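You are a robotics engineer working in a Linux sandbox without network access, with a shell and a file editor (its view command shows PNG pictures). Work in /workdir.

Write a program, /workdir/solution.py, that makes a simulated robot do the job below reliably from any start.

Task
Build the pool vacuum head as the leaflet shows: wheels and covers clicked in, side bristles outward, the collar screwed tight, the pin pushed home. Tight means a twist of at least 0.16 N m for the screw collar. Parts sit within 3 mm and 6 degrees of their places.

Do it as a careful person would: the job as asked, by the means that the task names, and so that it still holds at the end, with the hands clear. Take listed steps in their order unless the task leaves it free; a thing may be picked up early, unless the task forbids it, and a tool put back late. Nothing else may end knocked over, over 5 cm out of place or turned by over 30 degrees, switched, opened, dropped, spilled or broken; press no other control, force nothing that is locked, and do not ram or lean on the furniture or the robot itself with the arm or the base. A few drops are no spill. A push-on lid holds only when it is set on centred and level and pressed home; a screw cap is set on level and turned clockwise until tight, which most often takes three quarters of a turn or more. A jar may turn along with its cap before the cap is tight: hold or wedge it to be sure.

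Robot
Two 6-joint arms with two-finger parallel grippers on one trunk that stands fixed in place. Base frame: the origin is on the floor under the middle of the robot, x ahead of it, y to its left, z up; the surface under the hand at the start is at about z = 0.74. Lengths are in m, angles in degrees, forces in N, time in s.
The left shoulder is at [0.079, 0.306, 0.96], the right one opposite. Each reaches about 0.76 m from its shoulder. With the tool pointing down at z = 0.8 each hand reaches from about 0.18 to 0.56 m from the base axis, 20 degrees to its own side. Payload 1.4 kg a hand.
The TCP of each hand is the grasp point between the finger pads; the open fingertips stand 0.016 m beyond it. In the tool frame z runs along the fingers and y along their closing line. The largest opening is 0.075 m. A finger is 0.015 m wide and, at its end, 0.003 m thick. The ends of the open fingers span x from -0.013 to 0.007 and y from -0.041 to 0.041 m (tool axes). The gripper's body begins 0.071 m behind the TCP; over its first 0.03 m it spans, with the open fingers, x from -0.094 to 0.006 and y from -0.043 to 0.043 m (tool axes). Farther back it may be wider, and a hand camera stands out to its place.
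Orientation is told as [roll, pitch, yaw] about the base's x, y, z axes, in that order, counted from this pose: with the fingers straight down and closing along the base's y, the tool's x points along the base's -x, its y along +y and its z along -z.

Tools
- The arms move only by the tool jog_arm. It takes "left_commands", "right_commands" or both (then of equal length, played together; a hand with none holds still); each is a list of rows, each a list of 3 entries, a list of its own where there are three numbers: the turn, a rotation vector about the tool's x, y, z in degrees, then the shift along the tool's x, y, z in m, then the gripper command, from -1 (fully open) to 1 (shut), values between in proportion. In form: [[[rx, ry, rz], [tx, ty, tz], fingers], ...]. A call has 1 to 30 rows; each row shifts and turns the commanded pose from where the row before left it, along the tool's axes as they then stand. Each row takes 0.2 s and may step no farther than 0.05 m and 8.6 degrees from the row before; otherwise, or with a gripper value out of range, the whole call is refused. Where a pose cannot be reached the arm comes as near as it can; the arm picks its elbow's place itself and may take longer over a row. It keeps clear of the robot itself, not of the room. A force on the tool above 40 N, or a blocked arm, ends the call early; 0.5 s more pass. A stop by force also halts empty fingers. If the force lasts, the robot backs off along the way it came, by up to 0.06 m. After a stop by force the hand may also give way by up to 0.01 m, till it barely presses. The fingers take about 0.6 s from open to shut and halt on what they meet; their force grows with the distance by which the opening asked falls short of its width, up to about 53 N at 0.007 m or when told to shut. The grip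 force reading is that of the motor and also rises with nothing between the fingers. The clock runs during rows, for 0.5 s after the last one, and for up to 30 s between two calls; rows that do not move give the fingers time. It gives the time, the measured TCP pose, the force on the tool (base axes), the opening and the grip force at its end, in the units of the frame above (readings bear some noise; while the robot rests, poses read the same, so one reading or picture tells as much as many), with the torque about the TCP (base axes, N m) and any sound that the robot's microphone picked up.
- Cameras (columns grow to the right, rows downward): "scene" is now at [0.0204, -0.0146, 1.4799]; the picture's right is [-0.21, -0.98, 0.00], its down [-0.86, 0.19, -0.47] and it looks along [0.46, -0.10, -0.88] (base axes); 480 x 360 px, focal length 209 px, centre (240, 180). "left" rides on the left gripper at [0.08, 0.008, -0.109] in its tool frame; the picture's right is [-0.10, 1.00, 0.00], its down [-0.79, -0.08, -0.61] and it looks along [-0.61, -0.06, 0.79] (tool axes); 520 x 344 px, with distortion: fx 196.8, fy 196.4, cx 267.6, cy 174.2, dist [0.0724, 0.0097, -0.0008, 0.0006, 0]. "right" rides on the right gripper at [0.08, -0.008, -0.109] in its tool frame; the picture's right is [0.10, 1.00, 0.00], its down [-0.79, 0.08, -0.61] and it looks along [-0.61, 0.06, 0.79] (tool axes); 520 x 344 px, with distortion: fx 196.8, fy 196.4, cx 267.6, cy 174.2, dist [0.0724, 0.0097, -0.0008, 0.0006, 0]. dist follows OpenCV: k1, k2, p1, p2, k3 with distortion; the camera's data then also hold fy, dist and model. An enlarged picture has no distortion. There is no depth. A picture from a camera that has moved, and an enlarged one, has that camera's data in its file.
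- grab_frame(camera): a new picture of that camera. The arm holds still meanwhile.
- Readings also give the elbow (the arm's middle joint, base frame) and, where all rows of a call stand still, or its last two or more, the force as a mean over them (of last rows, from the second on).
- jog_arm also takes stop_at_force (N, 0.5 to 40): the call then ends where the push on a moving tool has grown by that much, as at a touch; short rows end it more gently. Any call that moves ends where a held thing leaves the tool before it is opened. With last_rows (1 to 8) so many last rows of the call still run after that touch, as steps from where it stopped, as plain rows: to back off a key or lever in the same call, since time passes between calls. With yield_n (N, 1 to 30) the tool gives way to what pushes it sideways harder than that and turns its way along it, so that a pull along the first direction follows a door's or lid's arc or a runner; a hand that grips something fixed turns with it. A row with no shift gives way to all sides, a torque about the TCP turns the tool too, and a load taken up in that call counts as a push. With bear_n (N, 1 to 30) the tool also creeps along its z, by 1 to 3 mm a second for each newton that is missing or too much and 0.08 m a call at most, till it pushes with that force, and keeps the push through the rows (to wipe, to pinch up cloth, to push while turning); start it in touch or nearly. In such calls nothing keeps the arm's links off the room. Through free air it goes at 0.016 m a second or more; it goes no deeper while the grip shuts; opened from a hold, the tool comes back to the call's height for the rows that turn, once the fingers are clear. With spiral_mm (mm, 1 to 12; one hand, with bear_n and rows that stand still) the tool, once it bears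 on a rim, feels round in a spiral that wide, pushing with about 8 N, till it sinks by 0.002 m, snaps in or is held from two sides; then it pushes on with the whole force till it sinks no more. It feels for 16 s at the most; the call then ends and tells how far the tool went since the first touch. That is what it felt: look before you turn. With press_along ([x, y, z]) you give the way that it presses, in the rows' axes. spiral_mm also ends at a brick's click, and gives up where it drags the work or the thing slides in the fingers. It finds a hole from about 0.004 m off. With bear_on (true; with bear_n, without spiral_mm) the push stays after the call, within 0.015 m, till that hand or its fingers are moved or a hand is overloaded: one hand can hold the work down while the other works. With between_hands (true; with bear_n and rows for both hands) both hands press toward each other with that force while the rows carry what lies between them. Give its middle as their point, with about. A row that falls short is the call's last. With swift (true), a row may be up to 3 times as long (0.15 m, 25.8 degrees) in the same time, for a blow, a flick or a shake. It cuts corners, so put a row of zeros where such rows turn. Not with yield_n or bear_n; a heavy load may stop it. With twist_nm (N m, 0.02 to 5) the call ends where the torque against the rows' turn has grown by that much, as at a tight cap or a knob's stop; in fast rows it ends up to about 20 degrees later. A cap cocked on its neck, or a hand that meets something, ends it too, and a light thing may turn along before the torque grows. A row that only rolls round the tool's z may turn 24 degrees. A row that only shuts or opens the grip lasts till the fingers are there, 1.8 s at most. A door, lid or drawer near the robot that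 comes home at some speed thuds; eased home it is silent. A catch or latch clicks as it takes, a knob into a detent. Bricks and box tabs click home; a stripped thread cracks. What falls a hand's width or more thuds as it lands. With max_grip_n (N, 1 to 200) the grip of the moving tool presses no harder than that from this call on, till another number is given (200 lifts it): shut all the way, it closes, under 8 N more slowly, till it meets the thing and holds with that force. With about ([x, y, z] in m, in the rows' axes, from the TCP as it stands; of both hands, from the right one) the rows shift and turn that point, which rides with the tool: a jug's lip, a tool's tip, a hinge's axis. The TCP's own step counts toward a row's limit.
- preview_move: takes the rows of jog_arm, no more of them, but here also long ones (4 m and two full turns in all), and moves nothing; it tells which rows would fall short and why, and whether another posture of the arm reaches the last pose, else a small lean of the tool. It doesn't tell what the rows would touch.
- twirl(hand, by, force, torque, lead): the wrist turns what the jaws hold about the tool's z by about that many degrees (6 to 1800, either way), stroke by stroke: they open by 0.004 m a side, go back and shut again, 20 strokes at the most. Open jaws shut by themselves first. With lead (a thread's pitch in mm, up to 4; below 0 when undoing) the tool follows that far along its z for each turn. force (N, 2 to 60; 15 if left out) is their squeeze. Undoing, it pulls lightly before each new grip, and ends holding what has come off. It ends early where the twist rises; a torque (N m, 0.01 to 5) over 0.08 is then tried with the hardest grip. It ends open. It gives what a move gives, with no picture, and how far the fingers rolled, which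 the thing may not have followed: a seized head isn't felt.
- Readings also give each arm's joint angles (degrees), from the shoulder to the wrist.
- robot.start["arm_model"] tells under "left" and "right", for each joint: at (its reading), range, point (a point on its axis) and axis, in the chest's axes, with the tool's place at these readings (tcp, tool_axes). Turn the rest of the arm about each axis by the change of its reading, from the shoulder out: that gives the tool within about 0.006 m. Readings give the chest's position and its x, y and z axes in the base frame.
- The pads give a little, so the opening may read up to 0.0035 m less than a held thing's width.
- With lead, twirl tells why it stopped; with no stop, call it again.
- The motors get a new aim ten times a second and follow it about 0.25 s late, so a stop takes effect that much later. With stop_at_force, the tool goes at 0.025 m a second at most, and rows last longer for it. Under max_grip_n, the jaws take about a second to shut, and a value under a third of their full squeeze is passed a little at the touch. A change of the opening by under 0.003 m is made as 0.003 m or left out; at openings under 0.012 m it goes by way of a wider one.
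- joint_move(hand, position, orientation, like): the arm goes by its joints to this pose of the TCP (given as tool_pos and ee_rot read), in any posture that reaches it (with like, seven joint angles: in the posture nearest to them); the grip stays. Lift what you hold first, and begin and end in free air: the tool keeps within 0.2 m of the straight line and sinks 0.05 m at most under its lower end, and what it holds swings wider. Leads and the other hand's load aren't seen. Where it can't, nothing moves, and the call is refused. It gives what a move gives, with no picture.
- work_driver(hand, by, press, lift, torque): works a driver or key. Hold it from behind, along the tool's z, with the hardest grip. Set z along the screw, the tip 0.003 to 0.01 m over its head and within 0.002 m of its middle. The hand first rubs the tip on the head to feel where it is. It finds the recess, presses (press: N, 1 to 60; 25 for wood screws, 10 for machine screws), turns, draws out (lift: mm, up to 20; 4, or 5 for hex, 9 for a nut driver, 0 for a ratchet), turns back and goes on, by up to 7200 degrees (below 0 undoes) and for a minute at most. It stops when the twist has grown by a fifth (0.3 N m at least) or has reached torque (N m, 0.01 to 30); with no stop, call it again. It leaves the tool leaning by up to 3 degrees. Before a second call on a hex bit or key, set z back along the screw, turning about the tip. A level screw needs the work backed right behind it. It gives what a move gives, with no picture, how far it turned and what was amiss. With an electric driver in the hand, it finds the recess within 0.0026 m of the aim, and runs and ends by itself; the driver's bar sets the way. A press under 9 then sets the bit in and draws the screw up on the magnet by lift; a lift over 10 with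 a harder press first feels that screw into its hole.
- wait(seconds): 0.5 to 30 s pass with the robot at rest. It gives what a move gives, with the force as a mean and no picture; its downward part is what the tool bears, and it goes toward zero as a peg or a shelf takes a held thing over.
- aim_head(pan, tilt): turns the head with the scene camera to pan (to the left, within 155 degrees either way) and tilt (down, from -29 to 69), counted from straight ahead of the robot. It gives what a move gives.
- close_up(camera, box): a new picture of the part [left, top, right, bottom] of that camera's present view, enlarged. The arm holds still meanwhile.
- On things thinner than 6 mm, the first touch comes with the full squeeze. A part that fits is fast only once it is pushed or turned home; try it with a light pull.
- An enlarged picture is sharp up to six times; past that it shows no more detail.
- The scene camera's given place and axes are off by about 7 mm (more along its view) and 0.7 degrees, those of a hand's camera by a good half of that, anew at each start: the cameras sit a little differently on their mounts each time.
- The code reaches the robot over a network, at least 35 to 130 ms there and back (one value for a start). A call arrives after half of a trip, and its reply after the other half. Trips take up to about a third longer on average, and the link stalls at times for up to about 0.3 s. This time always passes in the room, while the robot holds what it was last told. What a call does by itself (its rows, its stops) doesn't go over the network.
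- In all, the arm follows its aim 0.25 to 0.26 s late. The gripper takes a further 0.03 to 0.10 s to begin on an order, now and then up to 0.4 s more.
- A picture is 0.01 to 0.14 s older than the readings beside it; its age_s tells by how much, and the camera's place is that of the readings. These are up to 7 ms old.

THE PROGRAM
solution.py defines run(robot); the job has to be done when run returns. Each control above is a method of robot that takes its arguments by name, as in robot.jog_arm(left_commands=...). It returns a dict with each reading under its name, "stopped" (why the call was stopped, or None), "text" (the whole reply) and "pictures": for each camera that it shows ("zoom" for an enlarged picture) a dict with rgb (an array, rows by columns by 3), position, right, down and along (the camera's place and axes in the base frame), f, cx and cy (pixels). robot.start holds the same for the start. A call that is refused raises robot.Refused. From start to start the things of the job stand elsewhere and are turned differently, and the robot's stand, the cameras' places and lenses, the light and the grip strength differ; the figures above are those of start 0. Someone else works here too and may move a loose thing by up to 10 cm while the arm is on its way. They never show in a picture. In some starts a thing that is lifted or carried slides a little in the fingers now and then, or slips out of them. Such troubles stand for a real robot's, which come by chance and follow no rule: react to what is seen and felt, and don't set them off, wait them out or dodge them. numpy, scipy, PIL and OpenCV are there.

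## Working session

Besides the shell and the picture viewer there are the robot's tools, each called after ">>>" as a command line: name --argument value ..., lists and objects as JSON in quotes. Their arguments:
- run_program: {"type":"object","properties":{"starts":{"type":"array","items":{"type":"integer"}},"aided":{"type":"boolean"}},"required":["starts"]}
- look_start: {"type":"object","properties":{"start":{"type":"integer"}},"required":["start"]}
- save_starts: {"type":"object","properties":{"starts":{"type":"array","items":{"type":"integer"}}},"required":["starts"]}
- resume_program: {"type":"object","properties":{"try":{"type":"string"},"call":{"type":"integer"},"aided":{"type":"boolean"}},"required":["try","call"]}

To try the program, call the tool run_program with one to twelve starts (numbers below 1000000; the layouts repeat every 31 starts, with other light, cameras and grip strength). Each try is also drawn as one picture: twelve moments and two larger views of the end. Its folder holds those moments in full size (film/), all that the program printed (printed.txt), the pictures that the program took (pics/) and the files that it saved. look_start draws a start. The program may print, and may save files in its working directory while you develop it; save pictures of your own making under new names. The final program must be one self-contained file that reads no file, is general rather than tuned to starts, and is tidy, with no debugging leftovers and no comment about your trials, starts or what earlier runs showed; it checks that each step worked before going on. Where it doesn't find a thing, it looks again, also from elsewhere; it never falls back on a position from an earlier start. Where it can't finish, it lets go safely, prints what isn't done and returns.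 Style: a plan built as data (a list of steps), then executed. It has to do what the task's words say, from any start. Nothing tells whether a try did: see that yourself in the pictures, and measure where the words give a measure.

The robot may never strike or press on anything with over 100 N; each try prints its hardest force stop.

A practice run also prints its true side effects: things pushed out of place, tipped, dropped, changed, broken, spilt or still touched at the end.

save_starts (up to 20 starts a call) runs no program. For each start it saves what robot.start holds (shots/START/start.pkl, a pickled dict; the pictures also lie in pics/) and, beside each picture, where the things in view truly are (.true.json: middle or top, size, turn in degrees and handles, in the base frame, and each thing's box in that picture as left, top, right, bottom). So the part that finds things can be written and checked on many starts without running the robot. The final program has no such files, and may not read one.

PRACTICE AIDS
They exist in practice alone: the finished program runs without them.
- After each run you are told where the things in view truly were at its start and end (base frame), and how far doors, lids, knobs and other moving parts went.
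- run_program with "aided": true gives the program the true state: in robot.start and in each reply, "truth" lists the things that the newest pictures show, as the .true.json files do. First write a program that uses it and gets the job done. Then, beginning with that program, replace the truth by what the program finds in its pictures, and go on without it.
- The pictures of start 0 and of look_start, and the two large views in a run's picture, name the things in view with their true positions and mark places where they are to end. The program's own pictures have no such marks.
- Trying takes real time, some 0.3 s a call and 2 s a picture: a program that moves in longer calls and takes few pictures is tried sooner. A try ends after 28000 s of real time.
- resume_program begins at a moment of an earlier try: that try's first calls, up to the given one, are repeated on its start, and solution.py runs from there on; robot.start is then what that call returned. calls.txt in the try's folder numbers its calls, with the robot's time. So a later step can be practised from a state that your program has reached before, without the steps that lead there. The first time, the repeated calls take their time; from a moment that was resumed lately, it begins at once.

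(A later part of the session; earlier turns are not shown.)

```bash
cd /workdir && cat src/c_*.py
```

```text
# ---------------------------------------------------------------- pictures

def ramp(v, lo, hi):
    return np.clip((v - lo) / (hi - lo), 0, 1)


def given_pose(shot):
    axes = np.array([shot['right'], shot['down'], shot['along']]).T
    return pose(shot['position'], Rotation.from_matrix(axes).as_matrix())


class Picture:
    """A picture without distortion, taken from pose T, of things about `distance` away."""

    def __init__(self, shot, T, distance):
        self.rgb, self.f, self.T, self.distance = shot['rgb'], shot['f'], T, distance
        self.centre = np.array([shot['cx'], shot['cy']]) - 0.5
        self.size = np.array(self.rgb.shape[1::-1])
        self.image = cv2.GaussianBlur(self.rgb.astype(np.float32), (0, 0), 0.7)
        self.maps = {}

    def pixels(self, C):
        return C[..., :2] / np.maximum(C[..., 2:], 1e-3) * self.f + self.centre

    def project(self, P):
        return self.pixels(apply(inv(self.T), P))

    def rays(self, u):
        return np.concatenate([(u - self.centre) / self.f, np.ones_like(u[..., :1])], -1) @ self.T[:3, :3].T

    def on_plane(self, u, point, normal=UP):
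        rays = self.rays(u)
        return self.T[:3, 3] + rays * (np.dot(point - self.T[:3, 3], normal) / (rays @ normal))[..., None]

    def ground(self, z):
        """For every pixel, the point at that height which it shows; far away where it looks over it."""
        rays = self.rays(np.dstack(np.meshgrid(*(np.arange(n, dtype=float) for n in self.size))))
        return self.T[:3, 3] + rays * ((z - self.T[2, 3]) / np.minimum(rays[..., 2:], -0.01))

    def scale(self, point):
        """Pixels to the metre at that point."""
        return self.f / max(0.08, self.T[:3, 2] @ (point - self.T[:3, 3]))

    def grain(self):
        """Two maps that tell the direction of edges: cosine and sine of twice its angle, faded where there is none."""
        if 'grain' not in self.maps:
            soft = cv2.GaussianBlur(np.sqrt(self.image + 4) * 16, (0, 0), 0.9)
            gx, gy = cv2.Sobel(soft, -1, 1, 0) / 8, cv2.Sobel(soft, -1, 0, 1) / 8
            xx, yy, xy = (gx * gx).sum(2), (gy * gy).sum(2), (gx * gy).sum(2)
            self.maps['grain'] = (xx - yy) / (xx + yy + 30), 2 * xy / (xx + yy + 30)
        return self.maps['grain']

    def tone(self, name):
        """How well each pixel has the named colour (0 to 1), taking the table around it as a neutral grey."""
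        if name not in self.maps:
            if 'relative' not in self.maps:
                small = cv2.resize(self.rgb, None, fx=0.125, fy=0.125, interpolation=cv2.INTER_AREA)
                plain = (np.ptp(small, axis=2) < 0.22 * small.max(2)) & (small.max(2) > 70)
                small[~plain] = np.median(small[plain], 0) if plain.any() else 150
                ground = cv2.medianBlur(small, min(99, int(0.008 * self.f / self.distance) * 2 + 1))
                ground = cv2.resize(cv2.blur(ground.astype(np.float32), (3, 3)), tuple(self.size))
                r, g, b = cv2.split(np.log(self.image + 10) - np.log(ground + 10))
                self.maps['relative'] = g, r - g, g - b
            self.maps[name] = TONES[name](*self.maps['relative']).astype(np.float32)
        return self.maps[name]

    def cover(self, shape, T):
        """The pixels that the shape's solids cover."""
        mask = np.zeros(self.rgb.shape[:2], np.uint8)
        for corners in shape.corners:
            u = np.clip(self.project(apply(T, corners)), -4000, 4000)
            cv2.fillConvexPoly(mask, cv2.convexHull(np.round(u * 16).astype(np.int32)), 1, shift=4)
        return mask


def neutral(red, yellow):
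    return ramp(np.hypot(red, yellow), 0.35, 0.2)


def deck_blue(light, red, yellow):
    return ramp(-red - yellow, 0.7, 1.0) * ramp(light, -1.5, -1.0)


TONES = {
    'blue': lambda light, red, yellow: ramp(-red - yellow, 0.35, 0.7),
    'navy': lambda light, red, yellow: ramp(-red - yellow, 0.35, 0.6) * (1 - deck_blue(light, red, yellow)),
    'yellow': lambda light, red, yellow: ramp(yellow - red, 0.3, 0.55) * ramp(red, 0.6, 0.45) * ramp(yellow, 0, 0.3),
    'orange': lambda light, red, yellow: ramp(red, 0.38, 0.55) * ramp(yellow - 0.5 * red, -0.1, 0.1),
    'red': lambda light, red, yellow: ramp(red, 0.5, 0.8) * ramp(yellow - 0.5 * red, 0.1, -0.1),
    'card': lambda light, red, yellow: ramp(red + yellow, 0.3, 0.5) * ramp(red, 0.6, 0.45) * ramp(yellow, 1.0, 0.8),
    'white': lambda light, red, yellow: ramp(light, 0.03, 0.25) * neutral(red, yellow),
    'grey': lambda light, red, yellow: ramp(-red - yellow, 0.025, 0.065) * neutral(red, yellow) * ramp(light, -1.4, -1),
    'dark': lambda light, red, yellow: (ramp(-light - 2 * yellow, 0.3, 0.7) * ramp(red, 0.5, 0.3)
                                        * (1 - deck_blue(light, red, yellow))),
}


def in_view(shape, T, P, pic, others):
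    """The indices of those of the shape's points P that the picture shows."""
    C = apply(inv(pic.T) @ T, P)
    u = pic.pixels(C)
    i = np.flatnonzero((C[:, 2] > 0.02) & (u > 3).all(1) & (u < pic.size - 4).all(1))
    for other, at in others:
        i = i[~other.hides(apply(inv(at) @ T, P[i]), apply(inv(at), pic.T[:3, 3]), 0.6 * MM)]
    return i[~shape.hides(P[i], apply(inv(T), pic.T[:3, 3]))]


def visible(shape, T, pic, others=(), gap=5):
    """Edge points of the shape at T that the picture shows, gap pixels apart: points, pixels and normals there."""
    P, tangent = shape.samples(apply(inv(T), pic.T[:3, 3]), gap / pic.scale(T[:3, 3]))
    i, M = in_view(shape, T, P, pic, others), inv(pic.T) @ T
    C = apply(M, P)
    u = pic.pixels(C)
    t = (pic.pixels(C[i] + 1e-4 * tangent[i] @ M[:3, :3].T) - u[i]) * C[i, 2:] / (1e-4 * pic.f)
    length = np.linalg.norm(t, axis=1)
    keep = length > 0.2
    return P[i[keep]], u[i[keep]], t[keep, ::-1] * [-1, 1] / length[keep, None]


def read(image, u):
    return image[tuple(np.clip(np.round(u).astype(int), 0, np.array(image.shape[1::-1]) - 1).T[::-1])]


def window_sum(image, u, weights, reach):
    """For every shift within reach, the weighted sum of the image at the shifted pixels u."""
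    if not len(u):
        return np.zeros((2 * reach + 1, 2 * reach + 1), np.float32)
    u = np.round(u).astype(int)
    lo, hi = u.min(0), u.max(0) + 1
    kernel = np.zeros((hi - lo)[::-1], np.float32)
    np.add.at(kernel, tuple((u - lo).T[::-1]), weights)
    patch = cv2.warpAffine(image, np.float32([[1, 0, reach - lo[0]], [0, 1, reach - lo[1]]]),
                           tuple(hi - lo + 2 * reach), flags=cv2.INTER_NEAREST)
    return cv2.matchTemplate(patch, kernel, cv2.TM_CCORR)


def likeness(shape, tone, T, pic, others=(), reach=0):
    """For every shift within reach: how well the shape's edges, and the colour step at its outline, suit the picture."""
    _, u, n = visible(shape, T, pic, others, 3)
    if len(u) < 8:
        return np.zeros((2, 2 * reach + 1, 2 * reach + 1))
    cos, sin = pic.grain()
    edges = (window_sum(cos, u, n[:, 0] ** 2 - n[:, 1] ** 2, reach) + window_sum(sin, u, 2 * n[:, 0] * n[:, 1], reach))
    mask = pic.cover(shape, T)
    inward = read(mask, u + 2 * n).astype(np.float32) - read(mask, u - 2 * n)
    colour = window_sum(pic.tone(tone), np.r_[u + 2 * n, u - 2 * n], np.r_[inward, -inward], reach)
    return np.array([edges / len(u), colour / max(8, abs(inward).sum())])


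def search(shape, tone, guesses, pic, others, reach, normal=UP):
    """Slides each guessed pose by up to reach (m) in the plane of that normal; gives (score, pose), best first."""
    found = []
    for T in guesses:
        pixels = int(np.ceil(reach * pic.scale(T[:3, 3])))
        fall = np.linspace(-1, 1, 2 * pixels + 1) ** 2
        score = likeness(shape, tone, T, pic, others, pixels).sum(0) - 0.04 * (fall + fall[:, None])
        shift = np.array(np.unravel_index(score.argmax(), score.shape)[::-1]) - pixels
        seen = visible(shape, T, pic, (), 12)[0]
        middle = apply(T, seen.mean(0)) if len(seen) else T[:3, 3]
        found.append((score.max(), shifted(T, pic.on_plane(pic.project(middle) + shift, middle, normal) - middle)))
    return sorted(found, key=lambda f: -f[0])


def search_views(kind, point, pics, others, reach):
    """The poses, within reach of the point and above the table, that suit several pictures best at once."""
    places, found = point + grid(*[np.linspace(-reach, reach, 25)] * 3), []
    shifts = [pic.project(places) - pic.project(point) for pic in pics]
    for R in kind.tumbles():
        scores = -50 * np.maximum(0, kind.lying(R, 0, 0, -3 * MM)[2, 3] - places[:, 2])
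        for pic, shift in zip(pics, shifts):
            pixels = int(abs(shift).max()) + 1
            image = likeness(kind.shape, kind.tone, pose(point, R), pic, others, pixels).sum(0)
            scores += read(cv2.blur(cv2.dilate(image, np.ones((3, 3))), (3, 3)), shift + pixels)
        found.append((scores.max(), pose(places[scores.argmax()], R)))
    return [T for _, T in sorted(found, key=lambda f: -f[0])]


def edge_marks(image, u, n, reach):
    """The strongest steps of colour along the normals n: their offsets in pixels and their strengths."""
    along = np.arange(-reach - 2, reach + 3, dtype=np.float32)
    steps = []
    for side in (-1.5, 0, 1.5):
        xy = ((u + side * n[:, ::-1] * [1, -1])[:, None] + along[:, None] * n[:, None]).astype(np.float32)
        v = cv2.remap(image, xy, None, cv2.INTER_LINEAR, borderMode=cv2.BORDER_REPLICATE).reshape(*xy.shape[:2], -1)
        steps.append((v[:, 2:] - v[:, :-2]) * 4 / np.sqrt(v.mean(1, keepdims=True) + 4))
    m = np.linalg.norm(sum(steps) / 3, axis=2) - 0.5 * np.linalg.norm(steps[0] - steps[2], axis=2)
    a, b, c = m[:, :-2], m[:, 1:-1], m[:, 2:]
    peak = np.where((b > a) & (b >= c) & (b > 1.6), b, 0)
    place = along[2:-2] + np.clip(0.5 * (a - c) / np.minimum(a - 2 * b + c, -1e-6), -0.5, 0.5)
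    best = np.argsort(-peak * np.exp(-0.5 * (along[2:-2] / reach) ** 2), axis=1)[:, :4]
    return np.take_along_axis(place, best, 1), np.take_along_axis(peak, best, 1)


def choose_marks(residual, strength, sigma):
    """For each edge point the mark that suits it best: its residual and its weight."""
    weight = strength / (strength + 5) * np.exp(-0.5 * (residual / sigma) ** 2)
    best = weight.argmax(1)[:, None]
    return np.take_along_axis(residual, best, 1)[:, 0], np.take_along_axis(weight, best, 1)[:, 0]


def slopes(pic, T, P, n):
    """The pixels of the shape's points P, and how a shift and a turn of the shape move them along their normals."""
    arms = P @ T[:3, :3].T
    C = apply(inv(pic.T), arms + T[:3, 3])
    g = np.c_[n, -(n * C[:, :2]).sum(1) / C[:, 2]] * (pic.f / C[:, 2:]) @ pic.T[:3, :3].T
    return pic.pixels(C), np.c_[g, np.cross(arms, g)]


def belief(shift, turn, R=np.eye(3)):
    """The information matrix of a pose that is known to so many mm and degrees along and about the axes R."""
    A = np.kron(np.eye(2), R)
    return A @ np.diag(np.r_[np.ones(3) * shift * MM, np.ones(3) * turn * DEG] ** -2) @ A.T


class Outline:
    """The edges of a shape that some pictures show from about the pose T; with a tone, its silhouette in that tone."""

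    def __init__(self, shape, T, pics, others=(), tone=None, gap=5):
        self.views = []
        for pic in pics:
            P, u, n = visible(shape, T, pic, others, gap)
            if tone and len(P):
                mask = pic.cover(shape, T)
                outer = read(mask, u + 2 * n) != read(mask, u - 2 * n)
                P, n = P[outer], n[outer]
            if len(P):
                self.views.append((pic, pic.tone(tone) * 80 + 20 if tone else pic.image, P, n))

    def best(self, starts, info, step, margin, prior=None):
        """The best fit from these starts, and from hops of `step` mm as long as they better it by the margin."""
        best = (starts[0], -1.0)
        for _ in range(5):
            found = max((self.fit(T, info, (3, 1.5, 0.8), prior) for T in starts), key=lambda f: f[1])
            if found[1] < best[1] + margin:
                break
            best, starts = found, [shifted(found[0], d * step * MM) for d in np.r_[np.eye(3), -np.eye(3)]]
        return best

    def fit(self, T, info, reaches, prior=None):
        """Moves the shape till its edges lie on those of the pictures, which are sought within the reaches (mm)
        in turn. Gives the pose and how well it fits (0 to 1)."""
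        prior, quality = T if prior is None else prior, 0.0
        for reach in reaches if self.views else ():
            marks = []
            for pic, image, P, n in self.views:
                u, pixels = pic.project(apply(T, P)), max(2, round(reach * MM * pic.scale(apply(T, P.mean(0)))))
                marks.append((pic, P, u, n, pixels, *edge_marks(image, u, n, pixels)))
            for share in np.geomspace(0.6, 0.25, 5):
                H, b, weights = info.copy(), info @ offset(T, prior), []
                for pic, P, u, n, pixels, place, strength in marks:
                    now, J = slopes(pic, T, P, n)
                    sigma = max(0.7, share * pixels)
                    residual, weight = choose_marks(place - ((now - u) * n).sum(1)[:, None], strength, sigma)
                    k = weight / (2 * sigma) ** 2
                    H += (J.T * k) @ J
                    b += J.T @ (k * residual)
                    weights.append(weight)
                T = moved(T, np.linalg.solve(H, b))
            quality = np.concatenate(weights).sum() / max(30, sum(map(len, weights)))
        return T, float(quality)


def fit(shape, T, pics, info, others=(), reaches=(3, 1.2, 0.5), prior=None, tone=None):
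    """Fits the shape to the pictures, or to a tone in them; what it shows of itself is found anew halfway."""
    prior, half = T if prior is None else prior, (len(reaches) + 1) // 2
    for part in filter(None, (reaches[:half], reaches[half:])):
        T, quality = Outline(shape, T, pics, others, tone).fit(T, info, part, prior)
    return T, quality


def measure(shape, T, pics, info, others, prior=None):
    """Fits the shape to the pictures from about T, taking care not to settle on a neighbouring edge."""
    prior = T if prior is None else prior
    T = Outline(shape, T, pics, others).best([T], info, 2.5, 0.04, prior)[0]
    return fit(shape, T, pics, info, others, (1.2, 0.6), prior)


def blobs(pic, kind, free, count):
    """The pixels in the free part of the picture at which patches of the kind's tone stand out most."""
    size = (0.05 if kind is DECK else 0.008) * pic.f / pic.distance
    tone = pic.tone(kind.tone) + (0.7 * pic.tone('dark') if kind.tone == 'white' else 0)
    tone = cv2.medianBlur(tone, 5)
    if kind is not DECK:
        tone = cv2.morphologyEx(tone, cv2.MORPH_TOPHAT, np.ones((int(9 * size),) * 2))
    tone = cv2.GaussianBlur(tone * free, (0, 0), size)
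    rows, columns = np.nonzero((tone > 0.1) & (tone == cv2.dilate(tone, np.ones((int(size * 2) * 2 + 1,) * 2))))
    peaks = []
    for u in np.c_[columns, rows][np.argsort(-tone[rows, columns])].astype(float):
        if len(peaks) < count and all(norm(u - other) > 2.5 * size for other in peaks):
            peaks.append(u)
    return peaks


def bristliness(T, pic, others):
    """How well a brush at T suits the picture in where it is navy or striped, and where plain."""
    total = 0.0
    for row, bristly in BRUSH_ROWS:
        u = pic.project(apply(T, row[in_view(BRUSH.shape, T, row, pic, others)]))
        if len(u) > 8:
            stripes = np.median(abs(np.diff(np.log(read(pic.image, u).mean(1) + 10))))
            seen = max(ramp(stripes, 0.06, 0.12), read(pic.tone('navy'), u).mean())
            total += len(u) / len(row) * (seen - 0.5 if bristly else -seen)
    return total / 4


def rating(kind, T, quality, pic, others):
    """How plainly the picture shows the thing at T: by the fit, the edges, the outline's colour and the inside's."""
    edges, outline = likeness(kind.shape, kind.tone, T, pic, others).ravel()
    inside = cv2.mean(pic.tone(kind.tone), pic.cover(kind.shape, T))[0]
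    return float(quality + edges + 0.5 * outline + 0.5 * inside + (kind is BRUSH and bristliness(T, pic, others)))


def match(kind, guesses, pic, others, reach, tries=3, info=belief((6, 6, 2), (1, 1, 10))):
    """The best poses of a thing that lies within reach of one of the guesses: (rating, pose), best first."""
    found = []
    for _, T in search(kind.shape, kind.tone, guesses, pic, others, reach)[:tries]:
        T, quality = fit(kind.shape, T, [pic], info, others, (5, 3, 2))
        found.append((rating(kind, T, quality, pic, others), T))
    return sorted(found, key=lambda f: -f[0])


def share_seen(shape, T, pic, others):
    """The share of the shape's edges that neither other things nor the picture's border cut off."""
    eye = apply(inv(T), pic.T[:3, 3])
    points = shape.samples(eye, 4 / pic.scale(T[:3, 3]))[0]
    return len(visible(shape, T, pic, others, 4)[0]) / max(1, (~shape.hides(points, eye)).sum())


def mosaic(robot):
    """The scene camera's view of the table, enlarged piece by piece and matched in brightness."""
    robot.aim_head(pan=0, tilt=60)
    whole = robot.grab_frame(camera='scene')['pictures']['scene']['rgb'].astype(np.float32)
    height, width = whole.shape[0] // 4, whole.shape[1] // 4
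    shots, tiles = [], []
    for top, left in grid(np.arange(2) * height + whole.shape[0] * 5 // 18, np.arange(4) * width).tolist():
        shots.append(robot.close_up(camera='scene', box=[left, top, left + width, top + height])['pictures']['zoom'])
        small = cv2.resize(shots[-1]['rgb'], (width, height), interpolation=cv2.INTER_AREA)
        gain = np.median((whole[top:top + height, left:left + width] + 5) / (small + 5.0), (0, 1))
        tiles.append(np.clip(shots[-1]['rgb'] * gain, 0, 255).astype(np.uint8))
    shot = dict(shots[0], rgb=np.vstack([np.hstack(tiles[:4]), np.hstack(tiles[4:])]))
    return Picture(shot, given_pose(shot), (shot['position'][2] - TABLE) * 1.15)
```

```bash
cd /workdir && cat src/d_*.py
```

```text
# ---------------------------------------------------------------- the arms

JOINTS = [0, 1, 3, 4, 5, 6]
STIFFNESS = np.array([80.0, 80, 80, 10, 10, 10])
MIDDLE = np.array([30, 35, 80, 60, 90, 0]) * DEG
PARKED = np.array([-105, 0, 105, 70, 90, 0]) * DEG
PLAY = 0.18 * DEG                                       # of the turntable, to either side
STRAIGHTEST = 15 * DEG                                  # that the elbow is let be
WIDEST = 75 * MM


class Trouble(Exception):
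    """Something did not go as it should; the step may be tried again."""


class Lost(Trouble):
    """A thing is not where it should be, on the table or in the hand."""


class Halted(Trouble):
    """The robot ended a move early."""


class Chain:
    """An arm's joints: a turntable, three hinges in one plane and a wrist whose two axes cross."""

    def __init__(self, model, chest):
        q = np.radians(model['at'])[JOINTS]
        points, axes = np.array(model['point'])[JOINTS] + chest, np.array(model['axis'])[JOINTS]
        self.limits = np.radians(model['range'])[JOINTS].T
        self.mirror = -np.sign(axes[0, 2])
        self.root = np.array([*points[0, :2], points[1, 2]])
        wrist = points[4] + axes[4] * (axes[4] @ (points[5] - points[4]))
        links = np.diff([self.root, *points[1:4], wrist], axis=0) @ rz(-self.mirror * q[0])[:, ::2]
        self.stub, self.lengths = links[0, 0], np.hypot(*links[1:].T)
        self.bend = np.arctan2(*links[2]) - q[1] - q[2]
        self.tcp = np.array(model['tool_axes']) @ (np.array(model['tcp']) + chest - wrist)

    def spans(self, q, longer=0):
        """The three links as vectors in the arm's plane."""
        a = np.cumsum(q[1:4]) + [0, self.bend, 0]
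        return np.array([np.sin(a), 0 * a, np.cos(a)]).T * (self.lengths + longer)[:, None]

    def levers(self, q):
        """How far out from each hinge the hand's weight hangs."""
        out = self.spans(q)[:, 0] * [1, 1, 1.7]
        return np.r_[0, np.cumsum(out[::-1])[::-1], 0, 0]

    def frames(self, q, longer=0):
        A = rz(-self.mirror * q[0])
        points = self.root + np.cumsum([[self.stub, 0, 0], *self.spans(q, longer)], axis=0) @ A.T
        B = A @ ry(q[1:4].sum() - np.pi)
        return points, A, B, B @ rx(self.mirror * (q[4] - np.pi / 2))

    def fk(self, q, longer=0):
        points, _, _, C = self.frames(q, longer)
        R = C @ rz(self.mirror * q[5]) @ DOWN
        return pose(points[3] + R @ self.tcp, R)

    def jacobian(self, q, at=np.zeros(3)):
        """How the joints shift a point of the tool's frame, and turn the tool."""
        points, A, B, C = self.frames(q)
        axes = np.array([-self.mirror * UP, A[:, 1], A[:, 1], A[:, 1], self.mirror * B[:, 0], self.mirror * C[:, 2]])
        return np.hstack([np.cross(axes, apply(self.fk(q), at) - [self.root, *points, points[3]]), axes]).T

    def ik(self, T, bent=0.0):
        """Joint angles for one pose or many. A pose that is too far out for an elbow that stays so much bent is
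        drawn in, and the elbow's angle then tells by how much it falls short."""
        x, y, z = np.moveaxis(T[..., :3, 3] - T[..., :3, :3] @ self.tcp - self.root, -1, 0)
        heading, M = np.arctan2(y, x), np.moveaxis(T[..., :3, :3] @ DOWN, (-1, -2), (1, 0))
        out, across = np.cos(heading) * M[0] + np.sin(heading) * M[1], np.cos(heading) * M[1] - np.sin(heading) * M[0]
        pitch = np.arctan2(out[2], M[2, 2]) + np.pi
        a, b, c = self.lengths
        r, z = np.hypot(x, y) - self.stub - c * np.sin(pitch), z - c * np.cos(pitch)
        short = np.maximum(0, r - np.sqrt(np.maximum(0, a * a + b * b + 2 * a * b * np.cos(bent) - z * z)))
        r = r - short
        elbow = np.arccos(np.clip((r * r + z * z - a * a - b * b) / (2 * a * b), -1, 1))
        shoulder = np.arctan2(r, z) - np.arctan2(b * np.sin(elbow), a + b * np.cos(elbow))
        return np.stack([-self.mirror * heading, shoulder, elbow - self.bend - 10 * short,
                         pitch - shoulder - elbow + self.bend,
                         np.pi / 2 - self.mirror * np.arcsin(np.clip(across[2], -1, 1)),
                         self.mirror * np.arctan2(across[0], across[1])], -1)

    def bounds(self):
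        low, high = self.limits[0] + 2 * DEG, self.limits[1] - 2 * DEG
        low[2], low[4], high[4] = max(low[2], STRAIGHTEST - self.bend), max(low[4], 25 * DEG), min(high[4], 155 * DEG)
        return low, high

    def leeway(self, q):
        """How far the tightest joint is from its end."""
        low, high = self.bounds()
        return np.minimum(q - low, high - q).min(-1)


class Calibration:
    """Where the tool truly is for given joint readings, learnt from views of the deck."""
    SPREAD = np.repeat([3 * DEG, 0.02, 0.04, 4 * MM, 10 * MM, 1.5 * DEG, 4 * MM, 1.5 * DEG, 0.08 * DEG],
                       [6, 6, 6, 3, 3, 3, 3, 3, 1])

    def __init__(self, chain):
        self.chain, self.views = chain, []
        self.use(np.zeros(len(self.SPREAD)))

    def use(self, values):
        self.values, e = values, values * self.SPREAD
        self.zero, self.scale, self.sag = e[:18].reshape(3, 6)
        self.longer = e[18:21]
        self.base = pose(self.chain.root + e[21:24], rot(e[24:27])) @ pose(-self.chain.root)
        self.tool = pose(e[27:30], rot(e[30:33]))
        self.play = (e[33] - PLAY) * np.eye(6)[0]

    def pose(self, q, strain=0):
        q = q + self.zero + self.scale * (q - MIDDLE) + self.play * strain + self.sag * self.chain.levers(q)
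        return self.base @ self.chain.fk(q, self.longer) @ self.tool

    def rough_joints(self, T):
        q = self.chain.ik(inv(self.base) @ T @ inv(self.tool), STRAIGHTEST)
        return q - self.zero - self.scale * (q - MIDDLE) - self.sag * self.chain.levers(MIDDLE)

    def joints(self, T, strain=0):
        """The readings at which the tool is at T, or as near as the arm gets."""
        wanted = self.rough_joints(T)
        q = np.clip(wanted, *self.chain.bounds())
        for _ in range(4):
            q = np.clip(q + wanted - self.rough_joints(self.pose(q, strain)), *self.chain.bounds())
        return q

    def learn(self, q, strain, T):
        def misfit(values):
            self.use(values)
            misses = [offset(self.pose(q, strain), T) for q, strain, T in self.views]
            return np.r_[(misses / np.repeat([0.6 * MM, 0.17 * DEG], 3)).ravel(), values]
        self.views.append((q, strain, T))
        self.use(least_squares(misfit, self.values, loss='soft_l1', f_scale=2.5, max_nfev=12, ftol=1e-3).x)


class Friction:
    """How far each joint's command must lead for it to come to rest at a place, learnt from every move."""
    YIELD = np.array([0.75, 0.75, 0.75, 0.36, 0.36, 0.36])
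    STICKING = np.array([0.3, 0.9, 0.5, 0.45, 0.45, 0.3]) * DEG

    def __init__(self):
        self.terms = np.array([[0] * 6, [0.45, 1.9, 0.9, 1.3, 1.1, 1.0], [0] * 6, [0, 3, 1.5, 0, 0, 0]]).T * DEG
        self.spread = np.tile(np.diag(np.array([0.6, 0.4, 1.5, 1.5]) * DEG) ** 2, (6, 1, 1))
        self.sticking = np.array([self.STICKING] * 2)

    @staticmethod
    def features(way, levers):
        out = levers - [0, 0.4, 0.25, 0, 0, 0]
        return np.array([np.ones(6), way, out, way * out]).T

    def lead(self, way, levers):
        return (self.terms * self.features(way, levers)).sum(1)

    def learn(self, way, levers, lead):
        self.spread += np.diag(np.array([0.03, 0.02, 0.02, 0.02]) * DEG) ** 2
        for j, x in enumerate(self.features(way, levers)):
            if way[j]:
                gain = self.spread[j] @ x / (x @ self.spread[j] @ x + (0.1 * DEG) ** 2)
                self.terms[j] += gain * np.clip(lead[j] - self.terms[j] @ x, -1.5 * DEG, 1.5 * DEG)
                self.spread[j] -= np.outer(gain, x @ self.spread[j])

    def kick(self, turns):
        """How far beyond its lead a command must go, for one row, to turn each joint by so much."""
        return np.sign(turns) * np.where(turns > 0, *self.sticking) + turns / self.YIELD

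    def learn_kick(self, turns, got):
        short = np.clip(np.sign(turns) * (turns - got) / self.YIELD, -DEG, DEG)
        self.sticking += 0.25 * short * [turns > 0, turns < 0]
        self.sticking = np.clip(self.sticking, self.STICKING - 0.8 * DEG, self.STICKING + 0.8 * DEG)


class Arm:
    def __init__(self, robot, side):
        self.robot, self.side = robot, side
        self.chain = Chain(robot.start['arm_model'][side], np.array(robot.start['chest position']))
        self.calibration, self.friction = Calibration(self.chain), Friction()
        self.lens = robot.start['pictures'][side]
        self.sounds, self.fingers, self.load = '', -1.0, 0.0
        self.q, self.strain = np.zeros(6), 0.0          # strain: at which side of its play the turntable is
        self.take(robot.start)
        self.aim, self.sent = self.q, self.chain.fk(self.q)
        self.mount = inv(self.chain.fk(self.q)) @ given_pose(self.lens)

    def take(self, reply):
        position, turn, self.opening = (reply[f'{self.side}_{key}'] for key in ('tool_pos', 'ee_rot', 'gripper_width'))
        q = self.chain.ik(pose(position, Rotation.from_euler('xyz', turn, degrees=True).as_matrix() @ DOWN))
        self.q, self.strain, self.reply = q, np.clip(self.strain + (q - self.q)[0] / PLAY, -1, 1), reply
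        self.listen(reply)
        dev_reply(self, reply)  # DEV

    def listen(self, reply):
        self.sounds += str(reply.get('heard') or '')
        if reply.get('heard'): note('HEARD', reply['heard'])  # DEV

    @property
    def T(self):
        return self.calibration.pose(self.q, self.strain)

    def picture(self, around=None, zoom=2.2):
        """The camera's whole view, or the part around a point, enlarged."""
        camera, size = self.T @ self.mount, np.array(self.lens['rgb'].shape[1::-1])
        box, distance = [2, 0, size[0] - 2, size[1]], (camera[2, 3] - TABLE) / max(0.6, -camera[2, 2])
        if around is not None:
            point = apply(inv(camera), around)
            u = point[:2] / max(0.05, point[2])
            u = u * (1 + self.lens['dist'][0] * (u @ u)) * self.lens['f'] + [self.lens['cx'], self.lens['cy']]
            corner = np.clip(u - size / zoom / 2, 0, size - size / zoom)
            box = np.r_[corner, corner + size / zoom]
        reply = self.robot.close_up(camera=self.side, box=[int(v) for v in box])
        self.listen(reply)
        return Picture(reply['pictures']['zoom'], camera, distance)

    def send(self, aims, **options):
        """Commands these joint angles, one a row. The robot rounds rows, so each makes up for the one before."""
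        rows = []
        for self.aim in np.clip(aims, self.chain.limits[0] + 0.005, self.chain.limits[1] - 0.005):
            goal = self.chain.fk(self.aim)
            step = offset(self.sent, goal)
            for left in range(int(max(norm(step[3:]) / (8.4 * DEG), norm(step[:3]) / 0.049)) + 1, 0, -1):
                shift, turn = offset(pose(), inv(self.sent) @ goal).reshape(2, 3) / left
                rows.append([np.round(turn / DEG, 2).tolist(), np.round(shift, 4).tolist(), self.fingers])
                self.sent = self.sent @ pose(rows[-1][1], rot(np.radians(rows[-1][0])))
        for i in range(0, len(rows), 30):
            self.take(self.robot.jog_arm(**{f'{self.side}_commands': rows[i:i + 30]}, **options))
            warnings = (key for key in self.reply if 'out of reach' in key or 'leant on' in key)
            reason = self.reply['stopped'] or next(warnings, None)
            if reason:
                self.sent = self.chain.fk(self.q)
                self.aim = np.clip(self.q + self.lead(np.zeros(6), self.q), *self.chain.bounds())
                self.resume()
                raise Halted(reason)

    def sag(self, q):
        return self.chain.jacobian(q)[2] * self.load / STIFFNESS

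    def lead(self, way, q):
        return self.friction.lead(way, self.chain.levers(q)) + self.sag(q)

    def follow(self, path, pace=4 * DEG, moving=None, learn=True, **options):
        """Goes through these joint angles, comes to rest at the last and slackens, so that no joint creeps on.
        Joints that hardly move are left alone."""
        path = np.vstack([self.q, path])
        along = np.r_[0, np.cumsum(abs(np.diff(path, axis=0)).max(1) + 1e-9)]
        left = np.cumsum(np.r_[0, np.minimum(pace, np.array([0.5, 1.2, 2.3]) * DEG), [pace] * int(along[-1] / pace)])
        stops = np.r_[0, along[-1] - left[left < along[-1]][::-1]]
        Q = np.array([np.interp(stops, along, joint) for joint in path.T]).T
        way, ways = np.zeros(6), []
        for i in range(len(Q) - 1):
            ahead = Q[min(i + 3, len(Q) - 1)] - Q[i]
            way = np.where(abs(ahead) > 0.15 * DEG, np.sign(ahead), np.where(way, way, np.sign(Q[-1] - Q[i])))
            ways.append(way)
        moving = np.ptp(Q, axis=0) > 0.3 * DEG if moving is None else moving
        aims = [Q[0] + self.lead(0.8 * ways[0], Q[0])] + [q + self.lead(way, q) for q, way in zip(Q[1:], ways)]
        slack = np.where(moving, Q[-1], self.q) + self.lead(np.zeros(6), Q[-1])
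        self.send([*np.where(moving, aims + aims[-1:] * 2, self.aim), slack], **options)
        way = way * (moving & (way * (self.q - Q[max(0, len(Q) - 5)]) > 0.7 * DEG) & learn)
        dev_move(self, path, way, aims[-1])  # DEV
        self.friction.learn(way, self.chain.levers(self.q), aims[-1] - self.q - self.sag(self.q))

    def line(self, T, pace=3 * DEG, learn=True):
        """Moves the tool straight to T."""
        start = self.T
        step = offset(start, T)
        n = int(max(norm(step[:3]) / 0.015, norm(step[3:]) / (5 * DEG))) + 1
        turns = self.calibration.joints(T, self.strain) - self.q
        moving = abs(turns) > 0.3 * DEG
        strain = np.sign(turns[0]) if moving[0] else self.strain
        path = [self.calibration.joints(moved(start, step * i / n), strain) for i in range(1, n + 1)]
        self.follow(np.where(moving, path, self.q), pace, moving, learn)

    def corrections(self, T, at, joints):
        """The turns of these joints that bring a point of the tool to its place in T; with the last joint, the
        tool's heading too. Also how fast each joint moves the point."""
        now, rows = self.T, [0, 1, 2, 5][:len(joints)]
        lever = np.array([1, 1, 1, 0.04, 0.04, 0.04])
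        J = (self.chain.jacobian(self.q, at) * lever[:, None])[rows]
        miss = (np.r_[apply(T, at) - apply(now, at), offset(now, T)[3:]] * lever)[rows]
        turns = np.zeros(6)
        turns[joints] = np.linalg.lstsq(J[:, joints], miss, rcond=0.02)[0]
        return turns, np.linalg.norm(J, axis=0)

    def nudge(self, turns):
        """Turns joints by small angles. A steady pull would make them jump, so they get a short kick."""
        if turns[:3].any():
            turns = turns * (np.arange(6) < 3)
        far = abs(turns) > np.array([0.3, 1.1, 1.1, 1.1, 1.1, 1.1]) * DEG
        if far.any():
            return self.follow(self.q + turns * far, 1.2 * DEG, far, learn=False)
        start = self.q
        slack, kick = (start + self.lead(way, start) for way in (np.zeros(6), np.sign(turns)))
        self.send([slack, kick + self.friction.kick(turns), slack, slack])
        self.friction.learn_kick(turns, self.q - start)
        dev_kick(self, turns, start)  # DEV

    def trim(self, T, at, tolerance, joints=(1, 3, 4, 5), later=0):
        """Brings a point of the tool to its place in T, but for some turns that are left for later.
        It leaves off if the point stays far from there, as when the hand is caught."""
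        limit = np.inf
        for _ in range(12):
            turns, levers = self.corrections(T, at, list(joints))
            misses = abs(turns - later) * levers
            if (misses <= tolerance).all() or misses.max() > limit:
                break
            self.nudge((turns - later) * (misses > tolerance))
            limit = max(15 * MM, 0.8 * misses.max())
        note('trim', _, (turns - later) * levers * 1e3)  # DEV

    def press(self, force, at, beyond=np.zeros(3), rows=6):
        """Pushes with that force (base axes) at a point of the tool, having gone on by `beyond`."""
        J = self.chain.jacobian(self.q, at)
        goal = self.q + np.linalg.solve(J, np.r_[beyond, 0, 0, 0])
        torque = J[:3].T @ force
        way = np.clip(torque / STIFFNESS / (2 * DEG), -1, 1) * [1, 1, 1, 0, 0, 0]
        self.send([*np.linspace(self.aim, goal + torque / STIFFNESS + self.lead(way, goal), rows + 1)[1:]])

    def resists(self, way):
        """Whether the last joint, turned that way, stays put under a twist of about 0.3 N m."""
        start, last = self.q, np.arange(6) == 5
        self.send([start + self.lead(way * last, start) + way * last * a * DEG for a in (0.9, 1.8, 2.6, 2.6, 2.6)])
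        note('resists', (self.q - start) / DEG, np.round(self.reply[self.side + '_moment'], 2).tolist())  # DEV
        return way * (self.q - start)[5] < 0.9 * DEG

    def relax(self, rows=3):
        self.send(np.linspace(self.aim, self.q + self.lead(np.zeros(6), self.q), rows + 1)[1:])

    def rise(self, height):
        self.line(shifted(self.T, UP * height), learn=False)

    def prepare(self, width):
        """Has the fingers open that wide during the next move."""
        self.fingers = float(np.clip(1 - 2 * width / WIDEST, -1, 1))

    def open(self, width):
        self.prepare(width)
        self.send([self.aim] * 3)

    def shut(self, squeeze):
        self.fingers = 1.0
        self.send([self.aim] * 5, max_grip_n=squeeze)

    def resume(self):
        """Gives the robot the commanded pose anew, as rows only tell it changes."""
        T = self.chain.fk(self.aim)
        turn = Rotation.from_matrix(T[:3, :3] @ DOWN).as_euler('xyz', degrees=True)
        with suppress(self.robot.Refused):
            self.take(self.robot.joint_move(hand=self.side, position=list(T[:3, 3]), orientation=list(turn),
                                            like=list(np.insert(self.aim / DEG, 2, 0))))
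            self.sent = T
```

```bash
cd /workdir && cat src/e_*.py
```

```text
# ---------------------------------------------------------------- what is where

def leaflet_shape():
    """The room that the leaflet takes up behind the deck."""
    s = Shape()
    for i in range(6):
        s.box((255 + 15 * i, 420), (-225, 225), (0, 50 + 50 * i), False)
    return s


def trunk_shape():
    """The room that the robot's own stand and shoulders take up."""
    s = Shape()
    s.box((-150, 170), (-450, 450), (740, 900), False)
    for y in (-300, 0, 300):
        s.drum(70, 900, 1080, at=(60 * bool(y), y))
    return s


def berth_shape(radius, top):
    """The room that is kept clear around a tall part, which is easily knocked over."""
    s = Shape()
    s.drum(radius, 0, top)
    return s


LEAFLET = leaflet_shape()
BERTHS = {FORK: berth_shape(29, 70), SWIVEL: berth_shape(27, 33)}
UNSEEN = block_shape(300, 700, 124)                     # the room in which the tallest part may stand
TRUNK = trunk_shape(), pose()


def level(T):
    return turned(T, turn_onto(T[:3, 2], UP))


def grounded(T):
    """The deck's pose T, set flat on the table."""
    return shifted(level(T), UP * (TABLE + PLATE - T[2, 3]))


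def apart(A, B):
    return norm((A - B)[:2, 3])


@dataclass(eq=False)
class Thing:
    kind: Kind
    T: np.ndarray
    askew: bool = False                                 # it does not lie in its usual way
    tried: tuple = ()                                   # the hand's attitudes in which it has been reached for


class Bench:
    """The deck, the parts fitted to it (in its frame) and the loose things on the table."""

    def __init__(self, robot):
        self.robot, self.deck, self.middle = robot, None, None
        self.correction = pose()                        # of the scene camera's given place
        self.fitted, self.loose, self.mistaken, self.carried = [], [], [], None

    def mounted(self, deck, without=None):
        return [(t.kind.shape, deck @ t.T) for t in self.fitted if t is not without]

    def assembly(self, without=None):
        return [(DECK.shape, self.deck)] + self.mounted(self.deck, without)

    def solids(self, without=None, near=None):
        things = [(t.kind.shape, t.T) for t in self.loose if t is not without]
        return [(s, T) for s, T in self.assembly(without) + things
                if near is None or apart(T, near) < (0.3 if s in (DECK.shape, TRAY.shape) else 0.15)]

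    def obstacles(self, without=None):
        berths = [(BERTHS[t.kind], level(t.T)) for t in self.loose
                  if t is not without and t.kind in BERTHS and t.T[2, 2] > 0.9]
        return self.solids(without) + berths + [(LEAFLET, pose(self.middle)), TRUNK]

    def airspace(self):
        """The obstacles, and all the room that the fork may take up if it has not been found."""
        return self.obstacles() + [(UNSEEN, pose(self.middle + [0.1, 0, 0]))] * self.missing(FORK)

    def top(self):
        return max(apply(T, np.vstack(shape.corners))[:, 2].max() for shape, T in self.assembly())

    def on_table(self, P, inset=0.0):
        x, y = np.moveaxis(P[..., :2] - self.middle[:2], -1, 0)
        return ((x > inset - 0.195) & (x < 0.42 - inset) & (abs(y) < 0.645 - inset)
                & ((x < 0.265 - inset) | (abs(y) > 0.235 + inset)))

    def missing(self, kind):
        return max(1, len(kind.seats)) - sum(t.kind is kind for t in self.loose + self.fitted) - (self.carried is kind)

    def mistakes(self, kind, T):
        """How often such a part was taken to be about there, and then was not."""
        return sum(k is kind and apart(T, M) < 0.025 for k, M in self.mistaken)

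    def find_deck(self, pic):
        """The deck's pose in a picture of the whole table, and how well it fits."""
        P = pic.ground(TABLE + PLATE)
        ahead = ((abs(P[..., 0] - 0.42) < 0.32) & (abs(P[..., 1]) < 0.5)).astype(np.float32)
        guesses = [DECK.lying(rz(a * DEG), *pic.on_plane(u, UP * (TABLE + PLATE))[:2])
                   for u in blobs(pic, DECK, ahead, 1) for a in range(-40, 41, 2)]
        if not guesses:
            return None, 0.0
        T = search(DECK_PLATE, 'blue', guesses, pic, (), 0.14)[0][1]
        info = belief((10, 10, 8 if self.deck is None else 0.3), (0.2, 0.2, 5))
        T = fit(DECK_PLATE, T, [pic], info, self.mounted(T), (10, 6, 3), tone='blue')[0]
        return fit(DECK.shape, T, [pic], info, self.mounted(T), (3, 2))

    def overview(self):
        """Finds the deck and the loose things with the scene camera."""
        pic = mosaic(self.robot)
        pic.T = self.correction @ pic.T
        T, quality = self.find_deck(pic)
        note('overview', '%.2f' % quality, None if self.deck is None or T is None else offset(self.deck, T) / np.repeat([MM, DEG], 3))  # DEV
        if self.deck is None:
            if quality < 0.2:
                raise Trouble('the deck is not in sight')
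            self.correction, self.middle = grounded(T) @ inv(T), np.array([*T[:2, 3], TABLE])
            pic.T = self.correction @ pic.T
        if quality >= 0.2:
            self.deck = grounded(T)
        self.survey(pic, [], pose(self.middle), 2.0)

    def survey(self, pic, hand, around, radius):
        """Finds anew all the loose things that the picture shows within that radius."""
        P = pic.ground(TABLE + 0.015)
        free = self.on_table(P) & (np.linalg.norm(P[..., :2] - around[:2, 3], axis=2) < radius)
        self.loose = [t for t in self.loose if apart(t.T, around) > radius - 0.02 or t.askew
                      or t.kind in (TRAY, STAND) and hand
                      or share_seen(t.kind.shape, t.T, pic, hand + self.solids(t, t.T)) < 0.7]
        for shape, T in hand + self.assembly():
            free &= cv2.dilate(pic.cover(shape, T), np.ones((5, 5))) == 0
        for kinds in ([FORK], [SWIVEL], [COLLAR], [TRAY], [RING, COVER, PIN], [STAND], [BRUSH, WEIGHT, WHEEL]):
            kinds = [kind for kind in kinds if self.missing(kind) > 0]
            unclaimed = free.copy()
            for thing in self.loose:
                if thing.kind not in (TRAY, STAND) or STAND in kinds:
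                    unclaimed &= cv2.dilate(pic.cover(thing.kind.shape, thing.T), np.ones((5, 5))) == 0
            found = [f for kind in kinds for f in self.candidates(kind, pic, hand, unclaimed.astype(np.float32))]
            for score, kind, T in sorted(found, key=lambda f: f[1].plain - f[0]):
                if (self.missing(kind) > 0 and score > kind.plain and not self.taken(kind, T, pic)
                        and self.mistakes(kind, T) < (2 if hand else 1)):
                    self.loose.append(Thing(kind, kind.like(T, self.deck)))
                    dev_fit('survey', kind.name, score, T)  # DEV

    def candidates(self, kind, pic, hand, free):
        heights = {FORK: (0.02, 0.06, 0.11), SWIVEL: (0.01, 0.055)}.get(kind, [kind.lying(np.eye(3), 0, 0)[2, 3] - TABLE])
        for u in blobs(pic, kind, free, 14 if kind.tone in ('white', 'grey', 'dark') else 3 + self.missing(kind)):
            places = [pic.on_plane(u, UP * (TABLE + h)) for h in heights]
            guesses = [T for p in places for T in kind.guesses(*p[:2], {TRAY: 5, FORK: 30}.get(kind, 15))]
            others = hand + [(t.kind.shape, t.T) for t in self.loose
                             if t.kind in (FORK, SWIVEL) and apart(t.T, guesses[0]) < 0.2]
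            score, T = match(kind, guesses, pic, others, {TRAY: 0.13, FORK: 0.04}.get(kind, 0.025))[0]
            if share_seen(kind.shape, T, pic, others) > 0.35:
                yield score, kind, T

    def taken(self, kind, T, pic):
        """Whether another thing already accounts for that place or for that part of the picture."""
        mask = pic.cover(kind.shape, T)
        return any(apart(T, t.T) < 0.024 or (mask & pic.cover(t.kind.shape, t.T)).sum() > 0.6 * mask.sum()
                   for t in self.loose if (t.kind.tone == 'card') == (kind.tone == 'card'))

    def match_fallen(self, kind, pic, u, hand):
        """The best poses of a part that lies in any way, on the table or on the deck, about that pixel."""
        over_deck = (abs(apply(inv(self.deck), pic.on_plane(u, UP * (TABLE + PLATE + 0.015)))[:2]) < [0.075, 0.18]).all()
        rests = [kind.lying(R, 0, 0, (PLATE + 3 * MM) * over_deck) for R in kind.tumbles()]
        guesses = [pose(pic.on_plane(u, T[:3, 3]), T[:3, :3]) for T in rests]
        others = hand + [(t.kind.shape, t.T) for t in self.loose if t.kind in BERTHS]
        return match(kind, guesses, pic, others, 0.04 if kind is FORK else 0.022, 8, belief(7, 10))

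    def suspects(self, kind, pic, hand, around):
        """The places at which the picture may show a part that fell about there, the likeliest first."""
        free = self.on_table(pic.ground(TABLE + 0.015), 8 * MM) & self.on_table(pic.ground(TABLE), 8 * MM)
        fitted = [(t.kind.shape, self.deck @ t.T) for t in self.fitted if t.kind.tone == kind.tone]
        for shape, T in hand + fitted + [(t.kind.shape, t.T) for t in self.loose if t.kind in PARTS]:
            free &= cv2.dilate(pic.cover(shape, T), np.ones((5, 5))) == 0
        found = [self.match_fallen(kind, pic, u, hand)[0] for u in blobs(pic, kind, free.astype(np.float32), 6)]
        note('suspects', [(round(s, 2), np.round(T[:3, 3] * 1e3).tolist()) for s, T in found])  # DEV
        found.sort(key=lambda f: 3 * apart(f[1], around) + 0.5 * self.mistakes(kind, f[1]) - f[0])
        return [T for score, T in found if score > 0.85 * kind.plain and self.on_table(T[:3, 3], 8 * MM)
                and not self.accounted_for(kind, T) and self.mistakes(kind, T) < 2]

    def accounted_for(self, kind, T):
        known = [(t.kind, t.T) for t in self.loose] + [(t.kind, self.deck @ t.T) for t in self.fitted]
        return any(k.tone == kind.tone and norm((T - M)[:3, 3]) < (24 if k is COLLAR else 12) * MM for k, M in known)

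    def identify(self, kind, point, views):
        """Measures a fallen part in whole and enlarged pictures from several sides; False if it is not there."""
        others, pics = self.solids(near=pose(point)), [close for _, close in views]

        def fitted(T):
            """The pictures' places are a little off, so each gets a last fit of its own."""
            T = fit(kind.shape, T, pics, belief(10, 10), others, (8, 5, 4, 3))[0]
            fits = [(*measure(kind.shape, T, [pic], belief(1.5, 1), others), pic) for pic in pics]
            score = np.mean([rating(kind, *found, others) for found in fits])
            edges = sum(len(visible(kind.shape, own, pic, others)[0]) * (
                likeness(kind.shape, kind.tone, own, pic, others)[0, 0, 0] - 0.3 + 0.008 * T[2, 2]) for own, _, pic in fits)
            return score - max(0, TABLE - kind.bottom(T) - 4 * MM) / 0.01, edges, T
        starts = search_views(kind, point, [wide for wide, _ in views], [], 0.04 if kind is FORK else 0.026)[:12]
        T = max(map(fitted, starts), key=lambda f: f[0])[2]
        found = [fitted(T @ pose(R=R)) for R in FLIPS + spins('y', (90, 270)) * (kind is PIN)]
        score, _, T = max((f for f in found if f[0] > max(f[0] for f in found) - 0.15), key=lambda f: f[1])
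        for pic in pics: dev_fit('fallen', kind.name, score, T, pic, kind.shape, others)  # DEV
        if score < 0.9 * kind.plain or self.accounted_for(kind, T):
            return False
        self.loose.append(Thing(kind, T, askew=True))
        return True

    def inspect(self, arm, thing, rough=False):
        """Measures a loose thing with the hand's camera; False if it is not there."""
        kind, hand = thing.kind, [(hand_shape(arm.opening), arm.T)]
        others, poses = hand + self.solids(thing, thing.T), [thing.T]
        if rough:
            wide = arm.picture()
            guesses = poses if thing.askew else kind.guesses(*thing.T[:2, 3], 12)
            poses = [T for _, T in match(kind, guesses, wide, hand, 0.03, 5)]
        close = arm.picture(poses[0][:3, 3], 1.7 if kind is FORK else 2.5)
        if rough and kind is BRUSH:
            poses += [match(kind, [poses[0] @ pose(R=R)], close, others, 0.013)[0][1] for R in FLIPS[1:]]
        info, found = belief((5, 5, 3), (4, 4, 8) if kind is WHEEL or thing.askew else (1, 1, 8)), []
        expected = (lambda T: T) if thing.askew else kind.settled
        for T in poses:
            T, quality = fit(kind.shape, T, [close], info, others, (4, 2, 1, 0.6), expected(T))
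            found.append((rating(kind, T, quality, close, others), T))
        T = max(found, key=lambda f: f[0])[1]
        T, quality = measure(kind.shape, T, [close], info, others, expected(T))
        score = rating(kind, T, quality, close, others)
        dev_fit('inspect', kind.name, (score, quality), T, close, kind.shape, others)  # DEV
        if quality < 0.22 or score < 0.7 * kind.plain:
            return False
        thing.T = kind.like(T, thing.T)
        thing.askew |= kind is BRUSH and T[2, 2] < 0
        if rough:
            self.check_neighbours(wide, hand, thing)
        return True

    def check_neighbours(self, pic, hand, thing):
        for other in self.loose:
            if other is not thing and apart(other.T, thing.T) < 0.16:
                others = hand + self.solids(other, other.T)
                if share_seen(other.kind.shape, other.T, pic, others) > 0.7:
                    score, T = match(other.kind, [other.T], pic, hand, 0.025)[0]
                    if score > other.kind.plain:
                        other.T = T

    def sight_deck(self, pics, hand, reach, calibrated=True):
        """The deck's pose, within reach of where it was, in a whole and an enlarged picture; and how well it fits."""
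        dev_deck(self, pics, hand, reach)  # DEV
        others, T, r = hand + self.mounted(self.deck), self.deck, reach / MM
        info = belief((r / 2, r / 2, 1), (0.4, 0.4, r / 6)) if calibrated else belief(r / 2, r / 8)
        for reaches in [(30, 20), (12, 8), (5, 3)][reach <= 20 * MM:]:
            T = Outline(DECK.shape, T, pics[:1], others, 'blue').fit(T, info, reaches, grounded(self.deck))[0]
        T = Outline(DECK.shape, T, pics, others, gap=8).best([self.deck, T], belief(6, 2), 4, 0.005)[0]
        T, quality = fit(DECK.shape, T, pics, belief(5, 2), others, (1.2, 0.7))
        dev_fit('deck', 'deck', quality, T, pics[-1], DECK.shape, others)  # DEV
        afloat = abs(T[2, 3] - TABLE - PLATE) > 5 * MM or T[2, 2] < np.cos(2.5 * DEG)
        return T, 0.0 if calibrated and afloat else quality

    def glimpse_deck(self, pic, hand):
        """The same from an enlarged picture alone, for when the hand has hardly moved."""
        others, info = hand + self.mounted(self.deck), belief((3, 3, 0.5), (0.15, 0.15, 1))
        T = Outline(DECK.shape, self.deck, [pic], others, gap=7).best([self.deck], info, 3, 0.005, self.deck)[0]
        T, quality = fit(DECK.shape, T, [pic], info, others, (1.2, 0.6), self.deck)
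        dev_fit('deck', 'glimpse', quality, T, pic, DECK.shape, others)  # DEV
        return T, quality
```

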